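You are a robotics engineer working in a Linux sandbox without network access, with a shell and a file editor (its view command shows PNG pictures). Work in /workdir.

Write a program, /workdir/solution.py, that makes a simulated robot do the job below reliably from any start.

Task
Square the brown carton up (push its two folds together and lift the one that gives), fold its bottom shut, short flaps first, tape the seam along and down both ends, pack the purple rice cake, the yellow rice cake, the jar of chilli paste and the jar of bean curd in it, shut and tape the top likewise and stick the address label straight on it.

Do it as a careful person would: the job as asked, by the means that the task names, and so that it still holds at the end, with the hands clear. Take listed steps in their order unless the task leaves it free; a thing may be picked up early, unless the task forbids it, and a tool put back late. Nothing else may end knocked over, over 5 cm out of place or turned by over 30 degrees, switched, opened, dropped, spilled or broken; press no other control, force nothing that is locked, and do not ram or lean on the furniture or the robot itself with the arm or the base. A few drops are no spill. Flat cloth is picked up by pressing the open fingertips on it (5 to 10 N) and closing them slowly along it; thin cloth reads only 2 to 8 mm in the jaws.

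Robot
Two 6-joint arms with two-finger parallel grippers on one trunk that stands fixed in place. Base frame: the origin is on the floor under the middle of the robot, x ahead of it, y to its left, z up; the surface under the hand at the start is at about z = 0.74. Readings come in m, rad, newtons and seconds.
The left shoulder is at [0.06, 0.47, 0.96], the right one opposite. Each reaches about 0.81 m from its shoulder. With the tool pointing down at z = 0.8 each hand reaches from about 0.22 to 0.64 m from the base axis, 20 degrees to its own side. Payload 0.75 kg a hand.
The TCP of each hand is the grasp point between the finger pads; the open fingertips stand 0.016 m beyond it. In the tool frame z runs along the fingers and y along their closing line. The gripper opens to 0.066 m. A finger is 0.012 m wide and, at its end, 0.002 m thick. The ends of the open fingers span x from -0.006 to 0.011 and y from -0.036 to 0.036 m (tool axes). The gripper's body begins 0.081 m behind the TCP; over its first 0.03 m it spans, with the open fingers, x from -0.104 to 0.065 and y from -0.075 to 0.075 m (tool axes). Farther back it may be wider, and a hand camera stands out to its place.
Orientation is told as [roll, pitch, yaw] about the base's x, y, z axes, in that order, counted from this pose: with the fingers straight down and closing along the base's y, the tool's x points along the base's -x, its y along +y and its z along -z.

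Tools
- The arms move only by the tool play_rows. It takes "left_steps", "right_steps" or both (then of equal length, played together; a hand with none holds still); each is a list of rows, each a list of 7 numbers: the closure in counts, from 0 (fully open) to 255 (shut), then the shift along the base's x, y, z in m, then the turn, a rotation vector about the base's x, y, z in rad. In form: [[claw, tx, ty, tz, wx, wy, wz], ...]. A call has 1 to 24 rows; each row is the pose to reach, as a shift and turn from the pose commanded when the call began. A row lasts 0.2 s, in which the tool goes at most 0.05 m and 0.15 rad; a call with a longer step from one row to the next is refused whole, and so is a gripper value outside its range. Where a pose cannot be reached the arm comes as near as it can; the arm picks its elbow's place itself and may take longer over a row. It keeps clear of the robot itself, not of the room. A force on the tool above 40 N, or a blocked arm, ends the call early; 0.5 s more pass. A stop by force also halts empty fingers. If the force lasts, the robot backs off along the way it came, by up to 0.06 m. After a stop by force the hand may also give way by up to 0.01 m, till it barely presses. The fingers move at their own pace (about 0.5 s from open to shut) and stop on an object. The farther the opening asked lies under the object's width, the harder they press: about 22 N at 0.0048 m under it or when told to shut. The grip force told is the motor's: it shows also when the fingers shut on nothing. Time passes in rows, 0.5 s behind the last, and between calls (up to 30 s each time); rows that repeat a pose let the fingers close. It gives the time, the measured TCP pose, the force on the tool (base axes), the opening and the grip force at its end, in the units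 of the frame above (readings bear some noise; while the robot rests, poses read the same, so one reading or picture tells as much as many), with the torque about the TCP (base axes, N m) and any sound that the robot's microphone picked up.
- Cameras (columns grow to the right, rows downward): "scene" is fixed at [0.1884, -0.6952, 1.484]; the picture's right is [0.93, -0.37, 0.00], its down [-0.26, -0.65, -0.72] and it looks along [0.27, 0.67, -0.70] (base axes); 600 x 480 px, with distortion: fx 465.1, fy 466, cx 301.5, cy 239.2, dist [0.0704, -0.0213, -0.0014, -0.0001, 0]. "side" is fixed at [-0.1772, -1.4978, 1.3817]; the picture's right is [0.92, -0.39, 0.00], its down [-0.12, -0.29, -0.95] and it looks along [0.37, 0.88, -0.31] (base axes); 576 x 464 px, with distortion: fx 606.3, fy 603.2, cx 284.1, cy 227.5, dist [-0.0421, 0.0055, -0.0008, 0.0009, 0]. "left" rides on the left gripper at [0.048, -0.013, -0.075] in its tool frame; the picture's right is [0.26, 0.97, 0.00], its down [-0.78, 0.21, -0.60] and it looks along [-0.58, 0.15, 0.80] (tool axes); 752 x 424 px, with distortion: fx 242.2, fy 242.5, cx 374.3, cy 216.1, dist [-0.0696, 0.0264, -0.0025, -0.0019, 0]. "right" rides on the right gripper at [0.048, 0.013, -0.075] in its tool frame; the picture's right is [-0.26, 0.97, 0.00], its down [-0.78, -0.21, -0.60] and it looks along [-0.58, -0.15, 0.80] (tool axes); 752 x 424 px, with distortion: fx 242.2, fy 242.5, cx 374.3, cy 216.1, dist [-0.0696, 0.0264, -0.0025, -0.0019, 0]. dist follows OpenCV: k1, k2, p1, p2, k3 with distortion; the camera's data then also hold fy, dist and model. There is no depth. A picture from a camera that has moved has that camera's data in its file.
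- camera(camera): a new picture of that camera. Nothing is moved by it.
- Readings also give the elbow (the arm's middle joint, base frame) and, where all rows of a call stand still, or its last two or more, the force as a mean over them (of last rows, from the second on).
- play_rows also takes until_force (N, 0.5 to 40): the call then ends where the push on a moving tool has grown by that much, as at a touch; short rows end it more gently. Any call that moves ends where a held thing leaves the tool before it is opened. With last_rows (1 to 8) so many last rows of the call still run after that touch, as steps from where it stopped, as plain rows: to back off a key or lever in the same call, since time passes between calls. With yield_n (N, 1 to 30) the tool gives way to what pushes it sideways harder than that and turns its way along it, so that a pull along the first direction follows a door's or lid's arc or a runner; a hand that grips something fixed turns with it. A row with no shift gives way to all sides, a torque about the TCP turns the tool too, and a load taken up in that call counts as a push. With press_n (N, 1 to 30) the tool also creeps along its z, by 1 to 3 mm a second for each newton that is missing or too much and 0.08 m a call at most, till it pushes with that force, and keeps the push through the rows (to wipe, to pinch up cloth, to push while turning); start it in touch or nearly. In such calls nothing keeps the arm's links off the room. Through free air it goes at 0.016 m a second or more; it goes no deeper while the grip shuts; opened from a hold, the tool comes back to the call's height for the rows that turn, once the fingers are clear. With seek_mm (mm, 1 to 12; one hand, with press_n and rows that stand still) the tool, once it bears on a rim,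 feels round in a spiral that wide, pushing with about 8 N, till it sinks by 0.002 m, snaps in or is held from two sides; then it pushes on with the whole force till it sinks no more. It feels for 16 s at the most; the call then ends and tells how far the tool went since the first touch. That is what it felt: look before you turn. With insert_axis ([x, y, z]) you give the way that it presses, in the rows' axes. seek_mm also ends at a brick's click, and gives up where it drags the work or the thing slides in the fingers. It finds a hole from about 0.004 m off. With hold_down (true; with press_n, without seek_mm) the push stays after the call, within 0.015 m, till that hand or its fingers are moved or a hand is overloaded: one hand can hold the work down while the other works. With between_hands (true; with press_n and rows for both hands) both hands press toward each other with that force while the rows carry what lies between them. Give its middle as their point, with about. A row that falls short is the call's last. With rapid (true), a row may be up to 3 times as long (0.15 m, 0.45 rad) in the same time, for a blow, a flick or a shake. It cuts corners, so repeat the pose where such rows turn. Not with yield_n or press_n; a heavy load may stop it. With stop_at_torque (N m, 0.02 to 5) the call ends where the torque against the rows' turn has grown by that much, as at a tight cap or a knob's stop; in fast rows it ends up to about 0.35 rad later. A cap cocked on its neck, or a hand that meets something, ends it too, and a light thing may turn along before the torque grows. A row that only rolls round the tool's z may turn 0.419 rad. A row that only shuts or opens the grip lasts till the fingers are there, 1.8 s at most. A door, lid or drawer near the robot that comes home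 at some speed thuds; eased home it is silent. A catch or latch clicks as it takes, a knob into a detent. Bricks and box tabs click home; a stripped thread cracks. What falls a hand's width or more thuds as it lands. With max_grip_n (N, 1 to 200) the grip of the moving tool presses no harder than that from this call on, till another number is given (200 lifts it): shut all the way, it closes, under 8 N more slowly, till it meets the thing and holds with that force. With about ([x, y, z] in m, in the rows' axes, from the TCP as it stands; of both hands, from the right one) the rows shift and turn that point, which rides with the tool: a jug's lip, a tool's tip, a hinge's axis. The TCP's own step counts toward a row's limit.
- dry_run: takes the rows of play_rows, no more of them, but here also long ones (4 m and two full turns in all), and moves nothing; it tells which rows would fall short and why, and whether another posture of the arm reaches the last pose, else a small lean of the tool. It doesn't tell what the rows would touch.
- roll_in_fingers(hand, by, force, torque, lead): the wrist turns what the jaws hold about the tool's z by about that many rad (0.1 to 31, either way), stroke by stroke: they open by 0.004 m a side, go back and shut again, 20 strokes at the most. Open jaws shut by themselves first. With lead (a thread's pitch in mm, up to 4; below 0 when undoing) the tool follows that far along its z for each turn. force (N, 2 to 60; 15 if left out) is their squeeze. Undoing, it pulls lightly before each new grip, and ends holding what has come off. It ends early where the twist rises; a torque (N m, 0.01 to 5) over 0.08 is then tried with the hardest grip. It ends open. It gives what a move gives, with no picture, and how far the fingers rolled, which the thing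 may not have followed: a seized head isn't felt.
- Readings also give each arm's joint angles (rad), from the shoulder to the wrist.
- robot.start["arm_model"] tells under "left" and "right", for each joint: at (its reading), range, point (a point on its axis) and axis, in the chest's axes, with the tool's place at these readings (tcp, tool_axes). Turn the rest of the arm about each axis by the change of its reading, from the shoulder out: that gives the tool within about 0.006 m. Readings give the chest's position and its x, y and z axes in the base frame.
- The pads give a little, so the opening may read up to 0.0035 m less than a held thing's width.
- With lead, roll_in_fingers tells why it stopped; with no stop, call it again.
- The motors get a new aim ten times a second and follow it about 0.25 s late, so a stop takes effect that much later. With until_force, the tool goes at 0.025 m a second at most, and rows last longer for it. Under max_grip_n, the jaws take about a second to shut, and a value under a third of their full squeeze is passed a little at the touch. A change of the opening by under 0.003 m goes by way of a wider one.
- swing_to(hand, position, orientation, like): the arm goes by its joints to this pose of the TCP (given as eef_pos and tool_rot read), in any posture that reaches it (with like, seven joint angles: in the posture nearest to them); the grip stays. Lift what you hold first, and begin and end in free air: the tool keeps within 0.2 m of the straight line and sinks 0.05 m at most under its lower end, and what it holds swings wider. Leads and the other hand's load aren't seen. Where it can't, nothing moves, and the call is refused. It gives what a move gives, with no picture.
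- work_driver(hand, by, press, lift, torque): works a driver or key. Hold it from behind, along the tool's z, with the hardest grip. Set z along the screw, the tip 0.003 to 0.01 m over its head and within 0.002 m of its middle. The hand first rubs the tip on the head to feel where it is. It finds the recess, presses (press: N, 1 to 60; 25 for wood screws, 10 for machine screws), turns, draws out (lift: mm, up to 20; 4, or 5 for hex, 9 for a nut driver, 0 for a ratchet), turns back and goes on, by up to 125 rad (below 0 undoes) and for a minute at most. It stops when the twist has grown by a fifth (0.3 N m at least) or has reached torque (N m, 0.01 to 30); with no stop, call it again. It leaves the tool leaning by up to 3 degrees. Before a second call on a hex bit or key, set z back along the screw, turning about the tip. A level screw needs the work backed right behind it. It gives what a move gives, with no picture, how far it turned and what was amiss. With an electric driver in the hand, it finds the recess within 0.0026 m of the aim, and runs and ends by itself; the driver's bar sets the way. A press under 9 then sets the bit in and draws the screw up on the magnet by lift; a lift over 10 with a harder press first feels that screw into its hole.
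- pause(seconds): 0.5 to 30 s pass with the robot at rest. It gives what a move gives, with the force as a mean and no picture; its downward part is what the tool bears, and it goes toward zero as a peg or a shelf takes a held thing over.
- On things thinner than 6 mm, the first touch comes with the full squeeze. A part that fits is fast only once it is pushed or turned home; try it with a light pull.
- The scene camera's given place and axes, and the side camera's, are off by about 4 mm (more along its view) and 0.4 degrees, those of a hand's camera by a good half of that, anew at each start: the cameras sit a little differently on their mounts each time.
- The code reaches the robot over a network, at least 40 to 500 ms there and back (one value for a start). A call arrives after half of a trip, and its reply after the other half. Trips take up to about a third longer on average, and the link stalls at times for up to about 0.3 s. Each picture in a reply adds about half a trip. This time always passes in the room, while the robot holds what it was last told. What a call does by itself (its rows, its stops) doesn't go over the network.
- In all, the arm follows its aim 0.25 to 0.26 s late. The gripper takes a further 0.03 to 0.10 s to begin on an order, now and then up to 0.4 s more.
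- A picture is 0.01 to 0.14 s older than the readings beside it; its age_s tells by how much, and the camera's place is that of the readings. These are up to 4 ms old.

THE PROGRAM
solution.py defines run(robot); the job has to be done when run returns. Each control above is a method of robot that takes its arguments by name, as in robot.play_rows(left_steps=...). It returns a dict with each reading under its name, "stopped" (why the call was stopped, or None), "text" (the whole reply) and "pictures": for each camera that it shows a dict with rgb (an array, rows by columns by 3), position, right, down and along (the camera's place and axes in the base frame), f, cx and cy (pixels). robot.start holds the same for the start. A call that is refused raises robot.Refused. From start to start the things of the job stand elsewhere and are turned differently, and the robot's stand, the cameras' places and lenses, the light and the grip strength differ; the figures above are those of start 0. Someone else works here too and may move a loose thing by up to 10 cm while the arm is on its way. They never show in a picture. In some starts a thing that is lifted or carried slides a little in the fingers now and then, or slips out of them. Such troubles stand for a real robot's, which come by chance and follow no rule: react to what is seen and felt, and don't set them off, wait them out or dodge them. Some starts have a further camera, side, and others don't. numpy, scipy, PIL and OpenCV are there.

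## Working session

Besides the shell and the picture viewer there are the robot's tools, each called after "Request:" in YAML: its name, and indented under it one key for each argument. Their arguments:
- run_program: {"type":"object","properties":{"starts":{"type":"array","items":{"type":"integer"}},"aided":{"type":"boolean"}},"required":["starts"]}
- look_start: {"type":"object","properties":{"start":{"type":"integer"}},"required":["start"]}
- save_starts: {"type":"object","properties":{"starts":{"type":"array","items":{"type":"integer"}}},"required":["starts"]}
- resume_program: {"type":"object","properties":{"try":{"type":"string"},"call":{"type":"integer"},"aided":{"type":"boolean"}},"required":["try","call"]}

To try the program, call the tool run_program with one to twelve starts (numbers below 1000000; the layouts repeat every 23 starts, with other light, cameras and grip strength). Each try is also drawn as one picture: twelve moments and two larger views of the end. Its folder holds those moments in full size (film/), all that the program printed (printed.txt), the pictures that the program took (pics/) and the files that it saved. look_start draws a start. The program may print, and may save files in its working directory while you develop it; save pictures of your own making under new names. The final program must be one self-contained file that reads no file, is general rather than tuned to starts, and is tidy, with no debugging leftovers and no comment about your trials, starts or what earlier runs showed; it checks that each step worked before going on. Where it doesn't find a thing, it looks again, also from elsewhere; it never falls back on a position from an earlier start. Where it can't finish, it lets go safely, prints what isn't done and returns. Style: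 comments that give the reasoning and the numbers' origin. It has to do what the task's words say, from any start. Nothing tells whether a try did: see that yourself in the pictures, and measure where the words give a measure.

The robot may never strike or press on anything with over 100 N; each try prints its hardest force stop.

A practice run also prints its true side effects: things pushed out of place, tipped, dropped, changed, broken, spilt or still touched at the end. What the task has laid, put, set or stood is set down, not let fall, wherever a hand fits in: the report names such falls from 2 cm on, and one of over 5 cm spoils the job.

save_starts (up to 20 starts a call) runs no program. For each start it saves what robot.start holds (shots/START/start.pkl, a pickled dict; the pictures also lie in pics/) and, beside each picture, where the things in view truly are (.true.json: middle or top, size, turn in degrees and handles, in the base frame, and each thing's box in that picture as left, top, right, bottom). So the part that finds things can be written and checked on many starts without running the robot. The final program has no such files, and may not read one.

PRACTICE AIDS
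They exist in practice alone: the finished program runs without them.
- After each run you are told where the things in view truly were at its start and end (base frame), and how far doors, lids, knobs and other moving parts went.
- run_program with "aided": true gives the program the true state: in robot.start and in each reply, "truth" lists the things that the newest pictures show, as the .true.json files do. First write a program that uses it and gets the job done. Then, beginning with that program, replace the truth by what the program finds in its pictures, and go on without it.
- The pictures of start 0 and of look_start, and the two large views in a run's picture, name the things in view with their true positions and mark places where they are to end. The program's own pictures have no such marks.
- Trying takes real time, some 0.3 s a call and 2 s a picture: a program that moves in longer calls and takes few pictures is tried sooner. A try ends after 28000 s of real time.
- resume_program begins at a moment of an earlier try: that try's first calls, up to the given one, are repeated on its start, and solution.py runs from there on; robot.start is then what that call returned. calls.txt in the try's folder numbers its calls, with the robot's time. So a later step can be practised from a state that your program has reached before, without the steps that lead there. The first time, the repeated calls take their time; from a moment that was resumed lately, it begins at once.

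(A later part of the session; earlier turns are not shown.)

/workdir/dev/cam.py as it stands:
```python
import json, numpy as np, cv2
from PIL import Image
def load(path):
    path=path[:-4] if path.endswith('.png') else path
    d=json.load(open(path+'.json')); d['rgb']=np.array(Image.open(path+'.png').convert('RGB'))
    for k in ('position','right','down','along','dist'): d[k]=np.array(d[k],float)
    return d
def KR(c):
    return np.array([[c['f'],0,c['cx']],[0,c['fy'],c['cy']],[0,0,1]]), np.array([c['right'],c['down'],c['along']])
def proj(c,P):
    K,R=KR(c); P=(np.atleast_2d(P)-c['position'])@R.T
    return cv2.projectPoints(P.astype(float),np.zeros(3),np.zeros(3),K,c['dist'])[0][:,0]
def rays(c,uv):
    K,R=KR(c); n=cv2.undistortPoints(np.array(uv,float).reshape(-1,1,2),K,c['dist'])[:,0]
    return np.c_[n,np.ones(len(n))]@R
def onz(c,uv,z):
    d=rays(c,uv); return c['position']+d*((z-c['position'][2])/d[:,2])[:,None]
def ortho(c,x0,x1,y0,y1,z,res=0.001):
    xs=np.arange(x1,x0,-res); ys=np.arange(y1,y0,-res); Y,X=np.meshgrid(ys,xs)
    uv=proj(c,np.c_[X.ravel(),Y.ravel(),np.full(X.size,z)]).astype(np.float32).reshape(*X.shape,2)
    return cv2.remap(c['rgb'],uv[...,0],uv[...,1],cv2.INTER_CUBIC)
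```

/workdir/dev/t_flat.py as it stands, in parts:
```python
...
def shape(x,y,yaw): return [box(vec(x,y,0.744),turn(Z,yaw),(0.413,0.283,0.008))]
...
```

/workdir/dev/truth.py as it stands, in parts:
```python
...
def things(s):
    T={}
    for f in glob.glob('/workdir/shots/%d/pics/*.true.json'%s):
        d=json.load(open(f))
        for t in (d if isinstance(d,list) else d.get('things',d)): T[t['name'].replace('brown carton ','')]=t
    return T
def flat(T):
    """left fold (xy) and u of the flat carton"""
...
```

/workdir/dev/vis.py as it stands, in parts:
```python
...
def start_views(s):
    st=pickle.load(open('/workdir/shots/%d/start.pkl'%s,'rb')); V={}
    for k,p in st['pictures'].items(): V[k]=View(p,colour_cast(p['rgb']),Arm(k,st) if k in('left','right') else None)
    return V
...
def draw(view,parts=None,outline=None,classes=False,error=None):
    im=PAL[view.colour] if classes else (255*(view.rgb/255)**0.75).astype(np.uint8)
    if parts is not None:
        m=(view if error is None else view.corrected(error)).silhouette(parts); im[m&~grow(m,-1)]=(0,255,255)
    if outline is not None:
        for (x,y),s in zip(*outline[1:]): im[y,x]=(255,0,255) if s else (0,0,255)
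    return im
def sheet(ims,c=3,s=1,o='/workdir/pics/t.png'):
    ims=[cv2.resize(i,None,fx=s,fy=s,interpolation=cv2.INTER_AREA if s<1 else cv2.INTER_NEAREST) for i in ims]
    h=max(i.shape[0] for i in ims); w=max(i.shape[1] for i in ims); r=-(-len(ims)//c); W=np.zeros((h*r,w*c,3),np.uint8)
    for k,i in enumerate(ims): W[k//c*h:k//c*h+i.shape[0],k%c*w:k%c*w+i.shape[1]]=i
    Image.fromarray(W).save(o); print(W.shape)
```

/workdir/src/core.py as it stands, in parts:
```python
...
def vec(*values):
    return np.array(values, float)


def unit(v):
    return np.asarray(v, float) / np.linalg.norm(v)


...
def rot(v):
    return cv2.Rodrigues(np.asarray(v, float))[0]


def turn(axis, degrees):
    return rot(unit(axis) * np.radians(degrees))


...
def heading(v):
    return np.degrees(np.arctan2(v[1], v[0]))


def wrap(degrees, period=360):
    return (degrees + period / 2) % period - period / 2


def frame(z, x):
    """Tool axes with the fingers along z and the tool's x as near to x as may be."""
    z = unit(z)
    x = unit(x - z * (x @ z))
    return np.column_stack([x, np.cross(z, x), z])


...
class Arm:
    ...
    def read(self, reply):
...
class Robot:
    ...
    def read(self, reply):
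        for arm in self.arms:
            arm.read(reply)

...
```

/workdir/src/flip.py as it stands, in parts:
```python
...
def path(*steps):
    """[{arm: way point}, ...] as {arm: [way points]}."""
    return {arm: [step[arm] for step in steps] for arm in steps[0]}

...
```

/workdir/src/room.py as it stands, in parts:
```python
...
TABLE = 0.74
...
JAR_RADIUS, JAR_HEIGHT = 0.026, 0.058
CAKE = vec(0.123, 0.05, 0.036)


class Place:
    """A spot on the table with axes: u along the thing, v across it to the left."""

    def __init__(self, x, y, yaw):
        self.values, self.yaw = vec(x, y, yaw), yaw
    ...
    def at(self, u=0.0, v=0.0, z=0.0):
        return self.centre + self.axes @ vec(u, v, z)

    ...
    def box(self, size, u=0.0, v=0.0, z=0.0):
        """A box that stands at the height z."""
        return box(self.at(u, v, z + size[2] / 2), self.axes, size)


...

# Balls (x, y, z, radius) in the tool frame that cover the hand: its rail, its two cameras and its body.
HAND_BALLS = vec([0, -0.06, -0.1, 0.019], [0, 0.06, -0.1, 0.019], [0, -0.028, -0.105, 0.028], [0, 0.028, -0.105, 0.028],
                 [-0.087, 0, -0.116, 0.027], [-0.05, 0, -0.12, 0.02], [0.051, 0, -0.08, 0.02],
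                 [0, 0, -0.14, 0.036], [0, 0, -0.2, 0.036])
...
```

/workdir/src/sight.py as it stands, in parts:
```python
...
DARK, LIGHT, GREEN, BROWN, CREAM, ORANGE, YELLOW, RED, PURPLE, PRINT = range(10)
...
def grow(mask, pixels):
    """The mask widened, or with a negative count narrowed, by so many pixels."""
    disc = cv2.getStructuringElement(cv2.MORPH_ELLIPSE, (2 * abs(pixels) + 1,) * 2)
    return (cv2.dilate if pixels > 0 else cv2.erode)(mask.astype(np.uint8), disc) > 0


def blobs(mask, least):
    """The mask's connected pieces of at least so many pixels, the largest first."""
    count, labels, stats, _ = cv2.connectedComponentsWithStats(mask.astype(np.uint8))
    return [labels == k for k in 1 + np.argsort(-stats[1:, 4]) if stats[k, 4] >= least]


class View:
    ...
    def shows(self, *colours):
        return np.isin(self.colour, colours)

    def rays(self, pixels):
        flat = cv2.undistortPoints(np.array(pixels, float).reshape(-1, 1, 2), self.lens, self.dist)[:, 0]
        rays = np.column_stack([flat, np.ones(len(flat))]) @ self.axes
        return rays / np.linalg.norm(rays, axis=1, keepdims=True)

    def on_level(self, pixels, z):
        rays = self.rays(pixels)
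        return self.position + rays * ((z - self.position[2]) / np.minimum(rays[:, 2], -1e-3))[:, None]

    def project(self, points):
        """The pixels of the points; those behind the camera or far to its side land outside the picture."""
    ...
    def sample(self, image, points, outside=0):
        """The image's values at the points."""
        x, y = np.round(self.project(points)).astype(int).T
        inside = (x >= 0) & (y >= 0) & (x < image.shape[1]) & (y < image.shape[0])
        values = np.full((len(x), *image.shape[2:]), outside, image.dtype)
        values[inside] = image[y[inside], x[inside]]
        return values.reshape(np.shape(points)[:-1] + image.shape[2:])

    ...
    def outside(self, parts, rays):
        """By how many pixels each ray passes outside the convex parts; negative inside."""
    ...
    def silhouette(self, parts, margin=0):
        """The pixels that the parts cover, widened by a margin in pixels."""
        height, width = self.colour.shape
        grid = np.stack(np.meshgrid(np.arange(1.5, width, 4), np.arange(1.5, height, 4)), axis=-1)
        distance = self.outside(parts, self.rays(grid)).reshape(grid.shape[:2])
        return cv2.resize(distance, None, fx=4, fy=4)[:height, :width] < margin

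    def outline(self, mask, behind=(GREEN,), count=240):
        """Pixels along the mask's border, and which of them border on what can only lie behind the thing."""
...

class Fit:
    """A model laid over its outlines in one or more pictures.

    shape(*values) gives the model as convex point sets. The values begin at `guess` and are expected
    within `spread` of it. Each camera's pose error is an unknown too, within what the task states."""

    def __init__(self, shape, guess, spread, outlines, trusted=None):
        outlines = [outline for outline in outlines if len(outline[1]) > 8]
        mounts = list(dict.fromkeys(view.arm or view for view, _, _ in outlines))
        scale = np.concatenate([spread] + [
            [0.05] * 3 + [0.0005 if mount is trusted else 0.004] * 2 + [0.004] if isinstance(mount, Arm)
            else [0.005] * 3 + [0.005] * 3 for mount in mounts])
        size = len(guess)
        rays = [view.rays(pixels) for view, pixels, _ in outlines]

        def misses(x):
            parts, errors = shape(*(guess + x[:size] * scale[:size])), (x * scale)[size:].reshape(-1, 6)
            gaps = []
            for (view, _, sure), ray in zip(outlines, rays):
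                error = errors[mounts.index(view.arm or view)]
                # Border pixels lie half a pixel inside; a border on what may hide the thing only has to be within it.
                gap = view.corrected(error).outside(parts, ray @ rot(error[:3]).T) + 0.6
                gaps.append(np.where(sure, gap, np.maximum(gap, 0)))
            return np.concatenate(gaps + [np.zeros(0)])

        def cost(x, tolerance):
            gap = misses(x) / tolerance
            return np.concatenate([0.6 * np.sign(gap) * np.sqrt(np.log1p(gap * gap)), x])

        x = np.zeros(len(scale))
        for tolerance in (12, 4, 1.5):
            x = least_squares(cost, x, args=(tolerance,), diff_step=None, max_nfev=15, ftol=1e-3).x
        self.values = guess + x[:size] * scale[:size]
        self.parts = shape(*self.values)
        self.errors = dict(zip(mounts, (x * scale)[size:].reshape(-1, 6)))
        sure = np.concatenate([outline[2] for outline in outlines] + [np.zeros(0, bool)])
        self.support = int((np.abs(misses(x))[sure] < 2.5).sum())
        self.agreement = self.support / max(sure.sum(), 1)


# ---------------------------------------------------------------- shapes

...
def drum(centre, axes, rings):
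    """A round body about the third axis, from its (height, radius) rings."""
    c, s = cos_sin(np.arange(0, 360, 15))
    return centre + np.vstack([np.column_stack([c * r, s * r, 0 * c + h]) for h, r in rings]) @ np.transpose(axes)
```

View /workdir/pics/t.png

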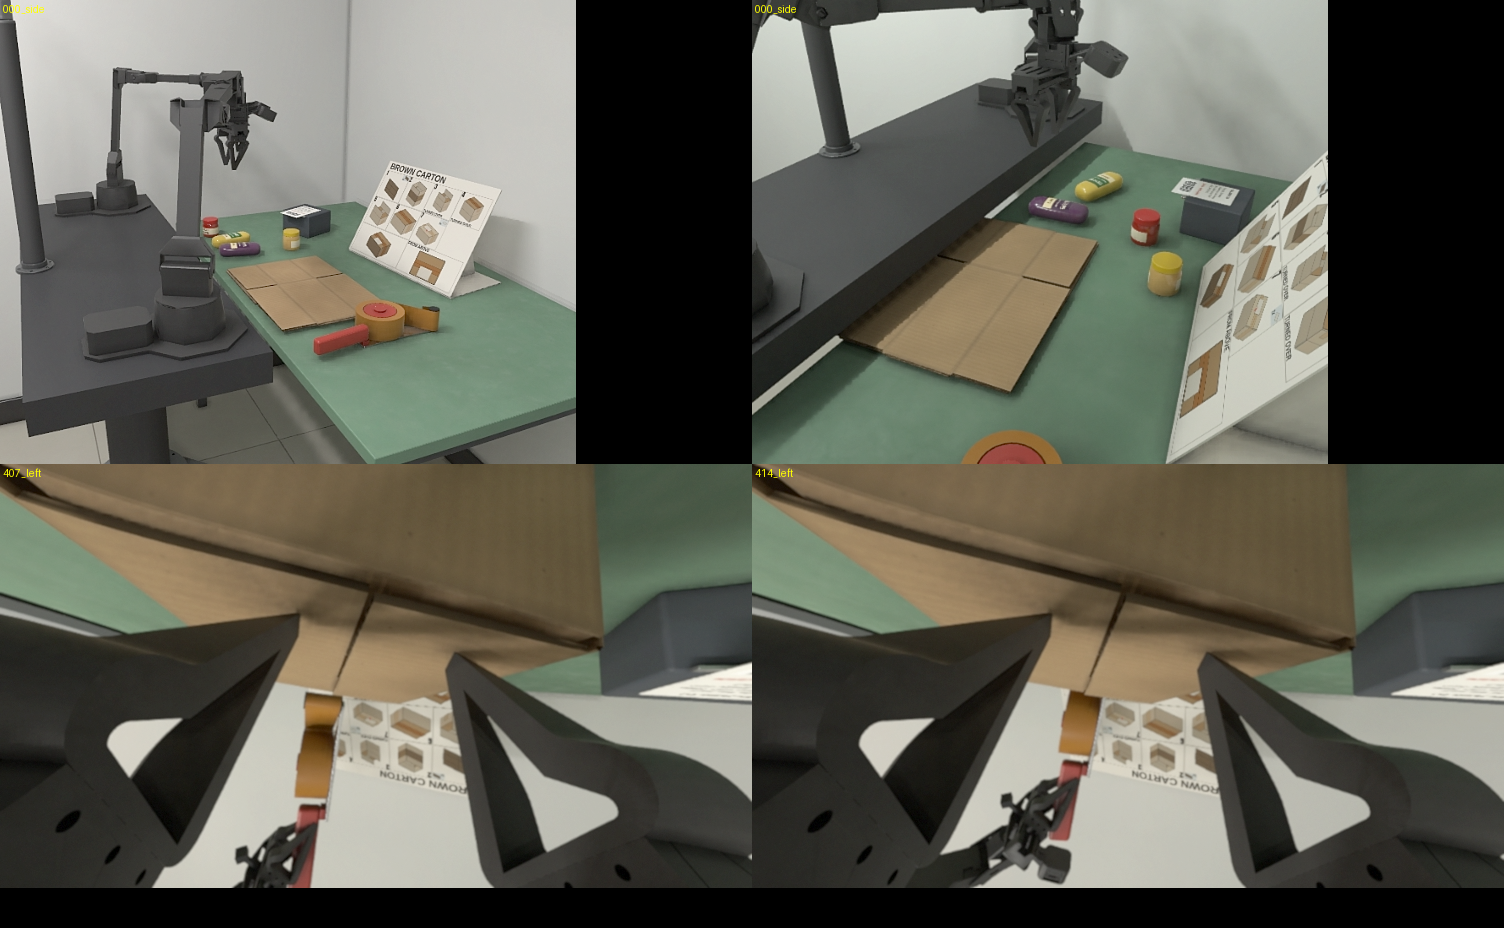

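```bash
cd /workdir && python3 - <<'E'
import sys; sys.path[:0]=['dev']
from vis import *
V=start_views(0); s=V['side']
b=s.on_level([(450,297),(349,250)],0.742); print(b,np.linalg.norm(b[0]-b[1]))
d=unit(b[0]-b[1])
for px,base in (((501,190),b[0]),((390,161),b[1])):
    r=s.rays([px])[0]; t=((base-s.position)@d)/(r@d); p=s.position+r*t; print(p,np.linalg.norm(p-base),np.degrees(np.arctan2(np.hypot(*(p-base)[:2]),(p-base)[2])))
# gun shape from start 2 right picture
V=start_views(2); v=V['right']; G=turn(Z,-4); c=vec(0.474,-0.486,0.769)
im=draw(v)[20:280,280:480]; s=start_views(0)['side']
sheet([cv2.resize(im,None,fx=3,fy=3,interpolation=cv2.INTER_CUBIC),cv2.resize(draw(s)[285:365,300:450],None,fx=5,fy=5,interpolation=cv2.INTER_CUBIC)],2)
for s in range(23):
    st=pickle.load(open('shots/%d/start.pkl'%s,'rb')); print(s,st['left_eef_pos'],st['right_eef_pos'],np.round(st['right_tool_rot'],1),end=' | ') if s<8 else 0
E
```

```text
[[ 0.746 -0.377  0.742]
 [ 0.677  0.025  0.742]] 0.40824411012035605
[ 0.896 -0.352  1.   ] 0.2994200387329074 30.505858212407187
[0.823 0.05  1.003] 0.29934778921401756 29.49490944881353
(780, 1500, 3)
0 [0.4278, 0.3385, 1.0355] [0.2757, -0.0837, 1.077] [-0.  0.  0.] | 1 [0.3661, 0.3307, 1.0726] [0.344, -0.0741, 1.007] [-0.  0.  0.] | 2 [0.3372, 0.249, 1.0936] [0.3943, -0.4694, 1.0341] [-0.  0. -0.] | 3 [0.4534, 0.2746, 0.9866] [0.3435, -0.077, 0.9625] [-0.  0.  0.] | 4 [0.3414, 0.3741, 1.0428] [0.3497, -0.0337, 0.9866] [-0.  0.  0.] | 5 [0.3332, 0.2532, 1.0493] [0.2771, -0.081, 1.0627] [-0.  0.  0.] | 6 [0.3206, 0.1502, 1.0612] [0.3466, -0.0622, 1.0211] [-0.  0.  0.] | 7 [0.3076, 0.1761, 1.0889] [0.3308, -0.1218, 0.9857] [-0.  0.  0.] | 
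```

View /workdir/pics/t.png

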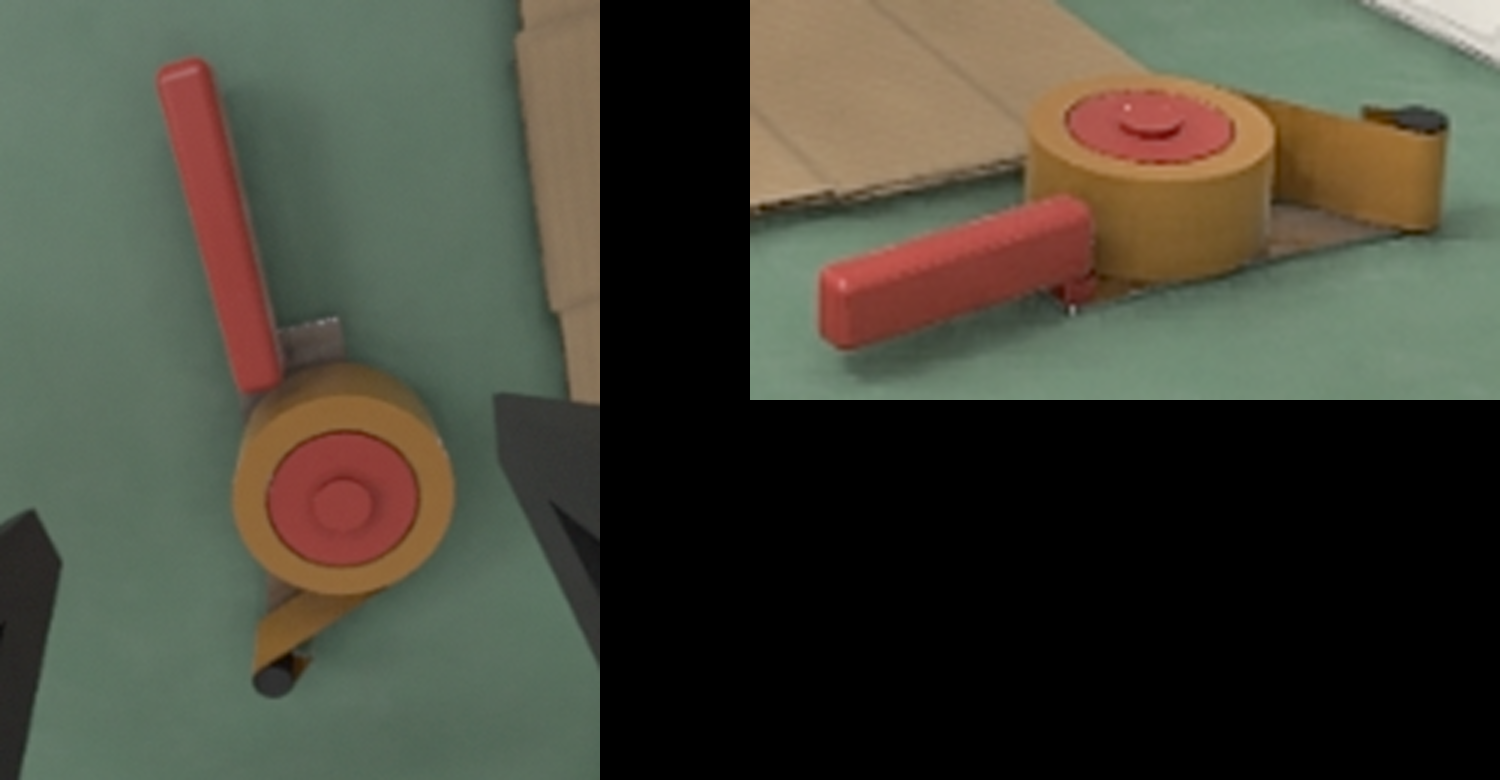

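```bash
cd /workdir
mkdir -p old && cp -r src old/src_exp && python3 - <<'E'
import re
s=open('src/sight.py').read()
a=s.index('class Fit:'); b=s.index('# ---------------------------------------------------------------- shapes')
new='''class Fit:
    """A model laid over its outlines in one or more pictures.

    shape(*values) gives the model as convex point sets. The values begin at `guess` and are expected
    within `spread` of it. Each camera's pose error is an unknown too, within what the task states;
    the result is told as the `trusted` arm's readings would tell it."""

    def __init__(self, shape, guess, spread, outlines, trusted=None):
        outlines = [outline for outline in outlines if len(outline[1]) > 8]
        mounts = list(dict.fromkeys(view.arm or view for view, _, _ in outlines))
        scales = np.reshape([[0.05] * 3 + [0.0005 if mount is trusted else 0.004] * 2 + [0.004] if isinstance(mount, Arm)
                             else [0.005] * 6 for mount in mounts], (-1, 6))
        rays = [view.rays(pixels) for view, pixels, _ in outlines]
        owner = [mounts.index(view.arm or view) for view, _, _ in outlines]
        sure = np.concatenate([outline[2] for outline in outlines] + [np.zeros(0, bool)])
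        guess, spread, size = vec(*guess), vec(*spread), len(guess)
        own = np.repeat(owner, [len(ray) for ray in rays])[:, None] == np.arange(len(mounts))

        def misses(x, nudge=0):
            """How far outside the model each border pixel lies; as such it is half a pixel inside."""
            parts, errors = shape(*(guess + x[:size] * spread)), (x[size:].reshape(-1, 6) + nudge) * scales
            return np.concatenate([view.corrected(errors[k]).outside(parts, ray @ rot(errors[k, :3]).T) + 0.6
                                   for (view, _, _), ray, k in zip(outlines, rays, owner)] + [np.zeros(0)])

        # Gauss-Newton steps in units of the spreads, with ever less weight on pixels that lie far off.
        x, unknowns = np.zeros(size + scales.size), np.eye(size + scales.size)
        gap = misses(x)
        for tolerance in (16, 12, 8, 6, 4, 3, 2, 1.5, 1.5, 1.5) if outlines else ():
            by_value = np.array([misses(x + 0.01 * nudge) - gap for nudge in unknowns[:size]]).T
            by_error = np.array([misses(x, 0.01 * nudge) - gap for nudge in np.eye(6)]).T
            slopes = np.hstack([by_value, (own[:, :, None] * by_error[:, None]).reshape(len(gap), -1)]) / 0.01
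            # A border on what may hide the thing only has to lie within it.
            weights = 0.36 * (sure | (gap > 0)) / (tolerance ** 2 + gap ** 2)
            x = x - np.linalg.solve(slopes.T * weights @ slopes + unknowns, slopes.T * weights @ gap + x)
            gap = misses(x)
        self.values = guess + x[:size] * spread
        self.parts = shape(*self.values)
        self.errors = dict(zip(mounts, x[size:].reshape(-1, 6) * scales))
        self.support = int((np.abs(gap[sure]) < 2.5).sum())
        self.agreement = self.support / max((sure | (gap > 2.5)).sum(), 1)

    def corrected(self, view):
        return view.corrected(self.errors.get(view.arm or view, np.zeros(6)))


'''
open('src/sight.py','w').write(s[:a]+new+s[b:])
s=open('src/room.py').read()
s=s.replace('''CAKE = vec(0.123, 0.05, 0.036)
''','''CAKE = vec(0.123, 0.05, 0.036)
LABEL, FEEDER = vec(0.114, 0.076, 0.001), vec(0.12, 0.112, 0.075)
# The gun's frame: x from the handle to the roller, y toward the blade, z up as it lies; the origin is
# in the middle of its outline, GUN_HEIGHT over the table.
GUN_HEIGHT = 0.029
HANDLE, ROLL, ROLLER, ROLLER_RADIUS = vec(-0.087, -0.0175, 0), vec(0.043, 0.0075, 0), vec(0.1415, -0.0505, 0), 0.012
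''')
s=s.replace('''

# Balls (x, y, z, radius)''','''

def gun_parts():
    """Handle, roll, the tape from the roll round the roller, its tail, and the plate, in the gun's frame."""
    roll, roller = (drum(centre, np.eye(3), ((-0.024, radius), (0.024, radius)))
                    for centre, radius in ((ROLL, 0.055), (ROLLER, ROLLER_RADIUS)))
    web, tail = (np.vstack([roller, vec([x, y, -0.024], [x, y, 0.024])]) for x, y in ((0.092, 0.03), (0.134, -0.028)))
    plate = vec(*[(x, y, z) for x, y in ((-0.03, -0.03), (-0.03, 0.012), (0.15, -0.06), (0.135, -0.025))
                  for z in (-GUN_HEIGHT, -0.026)])
    return [box(HANDLE, np.eye(3), (0.133, 0.02, 0.031)), roll, web, tail, plate]


GUN = gun_parts()


def gun_shape(place):
    return [place.at(z=GUN_HEIGHT) + points @ place.axes.T for points in GUN]


def label_shape(place):
    return [place.box(LABEL, z=FEEDER[2] - LABEL[2] / 2)]


def feeder_shape(place):
    """The feeder with its label, whose middle is the place and whose free end points along -u."""
    return [place.box(FEEDER, u=0.026), *label_shape(place)]


def leaflet_shape(place):
    """The stand behind the middle of its foot: 0.41 m wide, 0.3 m long and leaning back by 30 degrees."""
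    return [vec(*[place.at(u, v, z) for u, z in ((0, 0), (0.15, 0.26), (0.17, 0)) for v in (-0.205, 0.205)])]


# Balls (x, y, z, radius)''')
open('src/room.py','w').write(s)
E
cat > src/eyes.py <<'E'
from room import *

# ---------------------------------------------------------------- finding things

CELL = 0.004
GRID = np.stack(np.meshgrid(np.arange(0.05, 0.95, CELL), np.arange(-0.8, 0.7, CELL), TABLE, indexing="ij"), -1)[:, :, 0]


def oblong(length, width, u0=0.0, v0=0.0, hollow=None):
    """A region in a thing's own axes; with `hollow` only a rim of that width."""
    def region(u, v):
        depth = np.minimum(length / 2 - np.abs(u - u0), width / 2 - np.abs(v - v0))
        return (depth > 0) & (depth < (hollow or 1))
    return region


def ring(inner, outer, u0=0.0, v0=0.0):
    return lambda u, v: np.abs(np.hypot(u - u0, v - v0) - (inner + outer) / 2) <= (outer - inner) / 2


class Thing:
    """Something on the table: what it looks like and where it was last seen.

    Its patches (colours, height, region, weight) serve the search; its outline, in `colours`
    against what is `behind` it, serves the fit."""

    def __init__(self, name, shape, colours, patches, yaws=(0,), convex=True, behind=(GREEN,), face=None):
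        self.name, self.shape, self.colours, self.patches, self.yaws = name, shape, colours, patches, yaws
        self.convex, self.behind, self.face = convex, behind, face or shape
        self.place = None

    def search(self, views, others=(), within=None):
        """The place at which the patches best match the pictures laid over the table, if any does.

        A pixel counts for a patch where it has the patch's colour, and against it where the table shows."""
        free = [~view.silhouette(others, 2) if others else True for view in views]
        maps = [sum(view.sample((view.shows(*colours) & clear) * 1.0 - (view.shows(GREEN) & (GREEN not in colours)),
                                GRID + Z * height) for view, clear in zip(views, free)).astype(np.float32)
                for colours, height, _, _ in self.patches]
        near = np.linalg.norm(GRID - self.place.centre, axis=2) < within if within else True
        steps = np.arange(-66, 67) * CELL
        offsets = np.stack(np.meshgrid(steps, steps, 0.0, indexing="ij"), -1)[:, :, 0]
        best, place = 0.0, None
        for yaw in self.yaws:
            u, v, _ = np.moveaxis(offsets @ turn(Z, yaw), -1, 0)
            scores = []
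            for evidence, (_, _, region, weight) in zip(maps, self.patches):
                kernel = region(u, v).astype(np.float32)
                scores.append(cv2.filter2D(evidence, -1, kernel / kernel.sum(), borderType=cv2.BORDER_CONSTANT) * weight)
            # The first patch has to be there: at least a quarter of it, counted over all pictures.
            score = np.where(near & (scores[0] > 0.25 * self.patches[0][3]), sum(scores), 0)
            if score.max() > best:
                best, place = score.max(), Place(*GRID.reshape(-1, 3)[score.argmax(), :2], yaw)
        return place

    def fit(self, views, place, others=(), trusted=None):
        outlines = outlines_of(views, self.face(place), self.colours, others, self.convex, self.behind)
        return Fit(lambda *values: self.face(Place(*values)), place.values, (0.02, 0.02, 15), outlines, trusted)


def outlines_of(views, parts, colours, others=(), convex=False, behind=(GREEN,)):
    """In each picture the border of the coloured pieces that lie mostly where the parts are expected."""
    outlines = []
    for view in views:
        distance = np.linalg.norm(np.vstack(parts).mean(axis=0) - view.position)
        expected = view.silhouette(parts, 0.015 * view.f / distance)
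        mask = view.shows(*colours) & ~(view.silhouette(others, 2) if others else np.False_)
        # Closing joins across creases and gaps; opening takes off the fringes of other things.
        pieces = [piece for piece in blobs(grow(grow(grow(grow(mask, -1), 3), -4), 2), 25)
                  if (piece & expected).sum() > 0.6 * piece.sum()]
        if pieces:
            mask = grow(np.any(pieces, axis=0), 1) & mask | np.any(pieces, axis=0)
            if convex:
                hull = cv2.convexHull(np.argwhere(mask)[:, ::-1].astype(np.int32))
                mask = cv2.fillConvexPoly(np.zeros(mask.shape, np.uint8), hull, 1) > 0
            outlines.append(view.outline(mask, behind))
    return outlines


def cake(name, colour):
    return Thing(name, cake_shape, (colour,), [((colour,), 0.022, oblong(0.112, 0.04), 1),
                                               ((GREEN,), 0.015, oblong(0.16, 0.09, hollow=0.012), 0.3)], range(-90, 90, 10))


def jar(name, colour):
    return Thing(name, jar_shape, (colour,), [((colour,), JAR_HEIGHT, ring(0, 0.021), 1),
                                              ((GREEN,), JAR_HEIGHT, ring(0.03, 0.04), 0.5)])


def things_of_the_job():
    """In the order of the search: what is found first hides its colours from the later ones."""
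    return [
        Thing("flat carton", flat_shape, (BROWN,), [((BROWN,), 0.012, oblong(0.4, 0.27), 1),
                                                    ((GREEN,), 0.005, oblong(0.46, 0.33, hollow=0.02), 0.5)],
              range(-135, -44, 5)),
        Thing("tape gun", gun_shape, (RED, ORANGE), [((ORANGE,), 0.053, ring(0.04, 0.053, *ROLL[:2]), 1),
                                                     ((RED,), 0.053, ring(0, 0.034, *ROLL[:2]), 1),
                                                     ((RED,), 0.04, oblong(0.125, 0.018, *HANDLE[:2]), 1)],
              range(-180, 180, 6), convex=False),
        cake("purple rice cake", PURPLE), cake("yellow rice cake", YELLOW),
        jar("jar of chilli paste", RED), jar("jar of bean curd", YELLOW),
        Thing("leaflet", leaflet_shape, (), [((LIGHT, CREAM, BROWN), 0.02, oblong(0.04, 0.39, 0.03), 1),
                                             ((GREEN,), 0, oblong(0.03, 0.41, -0.02), 1),
                                             ((LIGHT, CREAM, BROWN), 0.13, oblong(0.02, 0.39, 0.08), 1)], range(-40, 41, 4)),
        Thing("label feeder", feeder_shape, (LIGHT,), [((LIGHT,), FEEDER[2], oblong(0.108, 0.07), 1),
                                                       ((DARK,), FEEDER[2], oblong(0.115, 0.108, 0.026, hollow=0.014), 1),
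                                                       ((GREEN,), 0.04, oblong(0.23, 0.2, 0.015, hollow=0.02), 0.7)],
              range(-60, 61, 6), behind=(GREEN, DARK), face=label_shape)]
E
cat > dev/t_survey.py <<'E'
from vis import *
from eyes import *
import time
def true_place(T,name):
    if name=='flat carton':
        L,u=flat(T); return np.r_[L+u*0.205,heading(u)]
    k={'tape gun':'red tape gun','label feeder':'address label'}.get(name,name)
    if k not in T: return None
    return np.r_[T[k]['centre'][:2],T[k]['yaw']+(0 if 'gun' in k else 90)]
def err(name,p,t):
    if p is None: return 'NONE'
    if t is None: return '(%.2f %.2f %.0f)'%tuple(p)
    e=p-t; return '%d,%d'%(e[0]*1e3,e[1]*1e3)+('' if 'jar' in name else ',%.0f'%wrap(e[2],180))
if __name__=='__main__':
  for s in [int(a) for a in sys.argv[1:]] or range(26):
    V=start_views(s); T=things(s); views=[V[k] for k in ('scene','left','right')]; t0=time.time(); out='%2d'%s; others=[]
    for th in things_of_the_job():
        p=th.search(views,others); t=true_place(T,th.name); e0=err(th.name,p and p.values,t)
        if p is not None and th.colours:
            f=th.fit(views,p,others); p=Place(*f.values)
            if th.name=='flat carton': views=[f.corrected(v) for v in views]
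            e0=err(th.name,p.values,t)+'/%.1f'%f.agreement
        out+=' | '+e0
        if p is not None and th.name!='flat carton': others+=th.shape(p)
    print(out,'%.0fs'%(time.time()-t0),flush=True)
E
cd dev && python3 t_survey.py
```

```text
 0 | -1,9,0/1.0 | (0.45 -0.47 8)/0.9 | -3,3,-1/1.0 | -7,-10,-2/0.9 | 3,6/1.0 | 0,13/1.0 | (0.69 -0.16 8) | -3,20,0/0.8 5s
 1 | 1,5,1/1.0 | (0.43 -0.43 11)/1.0 | -2,1,0/1.0 | 210,-176,70/0.9 | -1,4/1.0 | -219,215/1.0 | (0.34 -0.05 -12) | -10,12,1/0.8 5s
 2 | 9,1,1/1.0 | 13,-8,1/1.0 | 10,1,-1/1.0 | 3,-4,0/1.0 | 4,-1/1.0 | 7,2/1.0 | (0.86 -0.53 0) | -7,12,1/0.9 5s
 3 | -3,7,0/1.0 | (0.47 -0.43 10)/0.9 | -4,-2,0/1.0 | -1,-1,1/1.0 | -2,9/0.9 | 0,16/1.0 | (0.72 -0.10 0) | -5,3,1/0.7 5s
 4 | -3,1,1/1.0 | (0.43 -0.42 26)/1.0 | -5,-1,1/1.0 | -9,4,1/0.7 | -7,-1/1.0 | 1,0/1.0 | (0.60 -0.08 16) | -12,7,2/0.8 5s
 5 | 3,3,0/1.0 | (0.58 -0.48 24)/0.9 | -7,1,0/1.0 | -10,-18,-1/1.0 | 7,12/1.0 | 8,10/1.0 | (0.77 -0.08 8) | -15,-7,0/0.9 6s
 6 | 1,1,0/1.0 | (0.52 -0.50 4)/0.9 | -4,-1,0/1.0 | -11,-7,2/0.9 | -1,-6/1.0 | 2,7/1.0 | (0.34 -0.19 0) | -14,-14,1/1.0 5s
 7 | -4,3,0/0.9 | (0.45 -0.50 28)/0.9 | 0,0,-1/1.0 | -2,-25,3/1.0 | -5,2/1.0 | -4,-1/1.0 | (0.85 0.25 0) | -25,-28,3/0.8 5s
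 8 | 8,0,-0/1.0 | (0.47 -0.51 18)/0.9 | 4,0,1/1.0 | 6,-17,3/0.9 | 11,5/1.0 | 13,6/1.0 | (0.73 -0.22 0) | -3,5,1/0.9 6s
 9 | -5,2,0/1.0 | (0.43 -0.47 5)/0.9 | -5,-6,-1/1.0 | 285,-228,-39/1.0 | -3,9/1.0 | -299,257/0.8 | (0.61 -0.20 4) | 5,14,1/0.7 5s
10 | 1,4,0/1.0 | (0.44 -0.48 21)/1.0 | 1,-4,0/1.0 | -2,-17,38/0.8 | 5,5/1.0 | -258,187/0.8 | (0.86 0.22 0) | -5,3,-2/0.8 5s
11 | -2,5,0/1.0 | (0.49 -0.35 1)/0.9 | 1,3,-0/1.0 | 262,-140,58/0.8 | 0,7/1.0 | -221,146/0.7 | (0.62 -0.02 0) | 0,2,-1/0.7 5s
12 | -2,4,0/1.0 | (0.47 -0.50 19)/0.9 | -8,0,-1/1.0 | -9,-19,-1/0.9 | -3,8/1.0 | -5,4/1.0 | (0.60 -0.12 4) | -19,-14,1/0.8 5s
13 | -4,5,1/1.0 | (0.44 -0.39 25)/0.9 | -6,-9,1/1.0 | -9,-10,-2/1.0 | -5,13/1.0 | -2,10/1.0 | (0.67 -0.10 0) | -11,2,1/0.7 5s
14 | 6,4,0/1.0 | (0.52 -0.51 1)/0.9 | 6,8,-0/1.0 | -12,-23,-4/1.0 | -9,2/1.0 | 6,0/1.0 | (0.69 -0.17 -4) | -29,1,-5/0.7 5s
15 | -2,9,-0/1.0 | (0.49 -0.44 -7)/0.9 | -2,2,-0/1.0 | -6,-6,0/1.0 | -6,1/1.0 | -1,11/1.0 | (0.65 -0.09 -4) | -9,9,0/0.8 5s
16 | -2,2,1/1.0 | (0.42 -0.43 10)/0.9 | 0,-1,0/1.0 | 5,-10,-1/1.0 | 0,0/1.0 | 0,4/1.0 | (0.67 -0.09 0) | -8,-5,0/0.8 5s
17 | -3,8,1/1.0 | (0.42 -0.39 5)/0.9 | -6,1,-1/1.0 | -12,-1,-0/1.0 | 0,-5/1.0 | 0,14/1.0 | (0.66 -0.04 0) | -14,10,-2/0.9 5s
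18 | -2,5,0/1.0 | (0.47 -0.50 32)/0.9 | -12,-1,-0/1.0 | -19,-16,-2/1.0 | -1,9/1.0 | -1,8/1.0 | (0.69 -0.12 0) | -14,0,-1/0.8 5s
19 | -1,2,1/1.0 | (0.43 -0.46 9)/0.9 | -4,-3,-1/1.0 | 375,-128,-37/0.7 | -3,3/1.0 | -358,86/0.7 | (0.69 -0.14 4) | -9,0,2/0.8 5s
20 | -4,0,-1/1.0 | (0.51 -0.40 19)/1.0 | 2,0,-0/1.0 | 0,-5,-1/0.9 | -1,2/1.0 | -2,0/1.0 | (0.32 0.04 -16) | -4,1,-1/0.6 6s
21 | 0,4,1/1.0 | (0.48 -0.48 33)/0.9 | 0,7,2/1.0 | 220,-185,64/0.9 | -2,7/1.0 | -250,178/0.6 | (0.68 -0.16 0) | -10,-2,2/0.8 6s
22 | -7,0,1/1.0 | (0.43 -0.48 2)/1.0 | -5,2,0/1.0 | 2,-13,4/1.0 | 74,-839/0.5 | -4,7/0.8 | (0.85 0.28 0) | -4,2,-1/0.9 5s
23 | -1,10,0/1.0 | (0.45 -0.46 8)/0.9 | -5,6,-1/1.0 | -5,-6,-1/1.0 | 1,6/1.0 | -129,107/0.9 | (0.70 -0.17 8) | -11,11,-1/0.8 6s
24 | -1,4,-0/1.0 | (0.41 -0.43 9)/0.9 | 5,3,2/1.0 | 224,-155,-4/0.7 | 2,12/1.0 | 3,-2/1.0 | (0.68 -0.11 -4) | 7,26,-2/0.6 5s
25 | 1,4,0/1.0 | -2,2,1/0.9 | 6,12,0/1.0 | 3,-9,-3/1.0 | 0,0/1.0 | 2,9/1.0 | (0.86 0.33 0) | -6,8,1/0.8 6s
```

```bash
cd /workdir && python3 - <<'E'
import sys; sys.path[:0]=['dev']
from vis import *
ims=[]
for s in (1,9,11,19,21,22):
    v=start_views(s)['scene']; T=things(s); c=v.project(vec(*T['yellow rice cake']['centre']))[0].astype(int); 
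    x0,y0=max(c[0]-70,0),max(c[1]-50,0)
    for cl in (False,True): ims.append(draw(v,classes=cl)[y0:y0+100,x0:x0+160])
sheet(ims,4,2.2)
E
```

```text
(660, 1408, 3)
```

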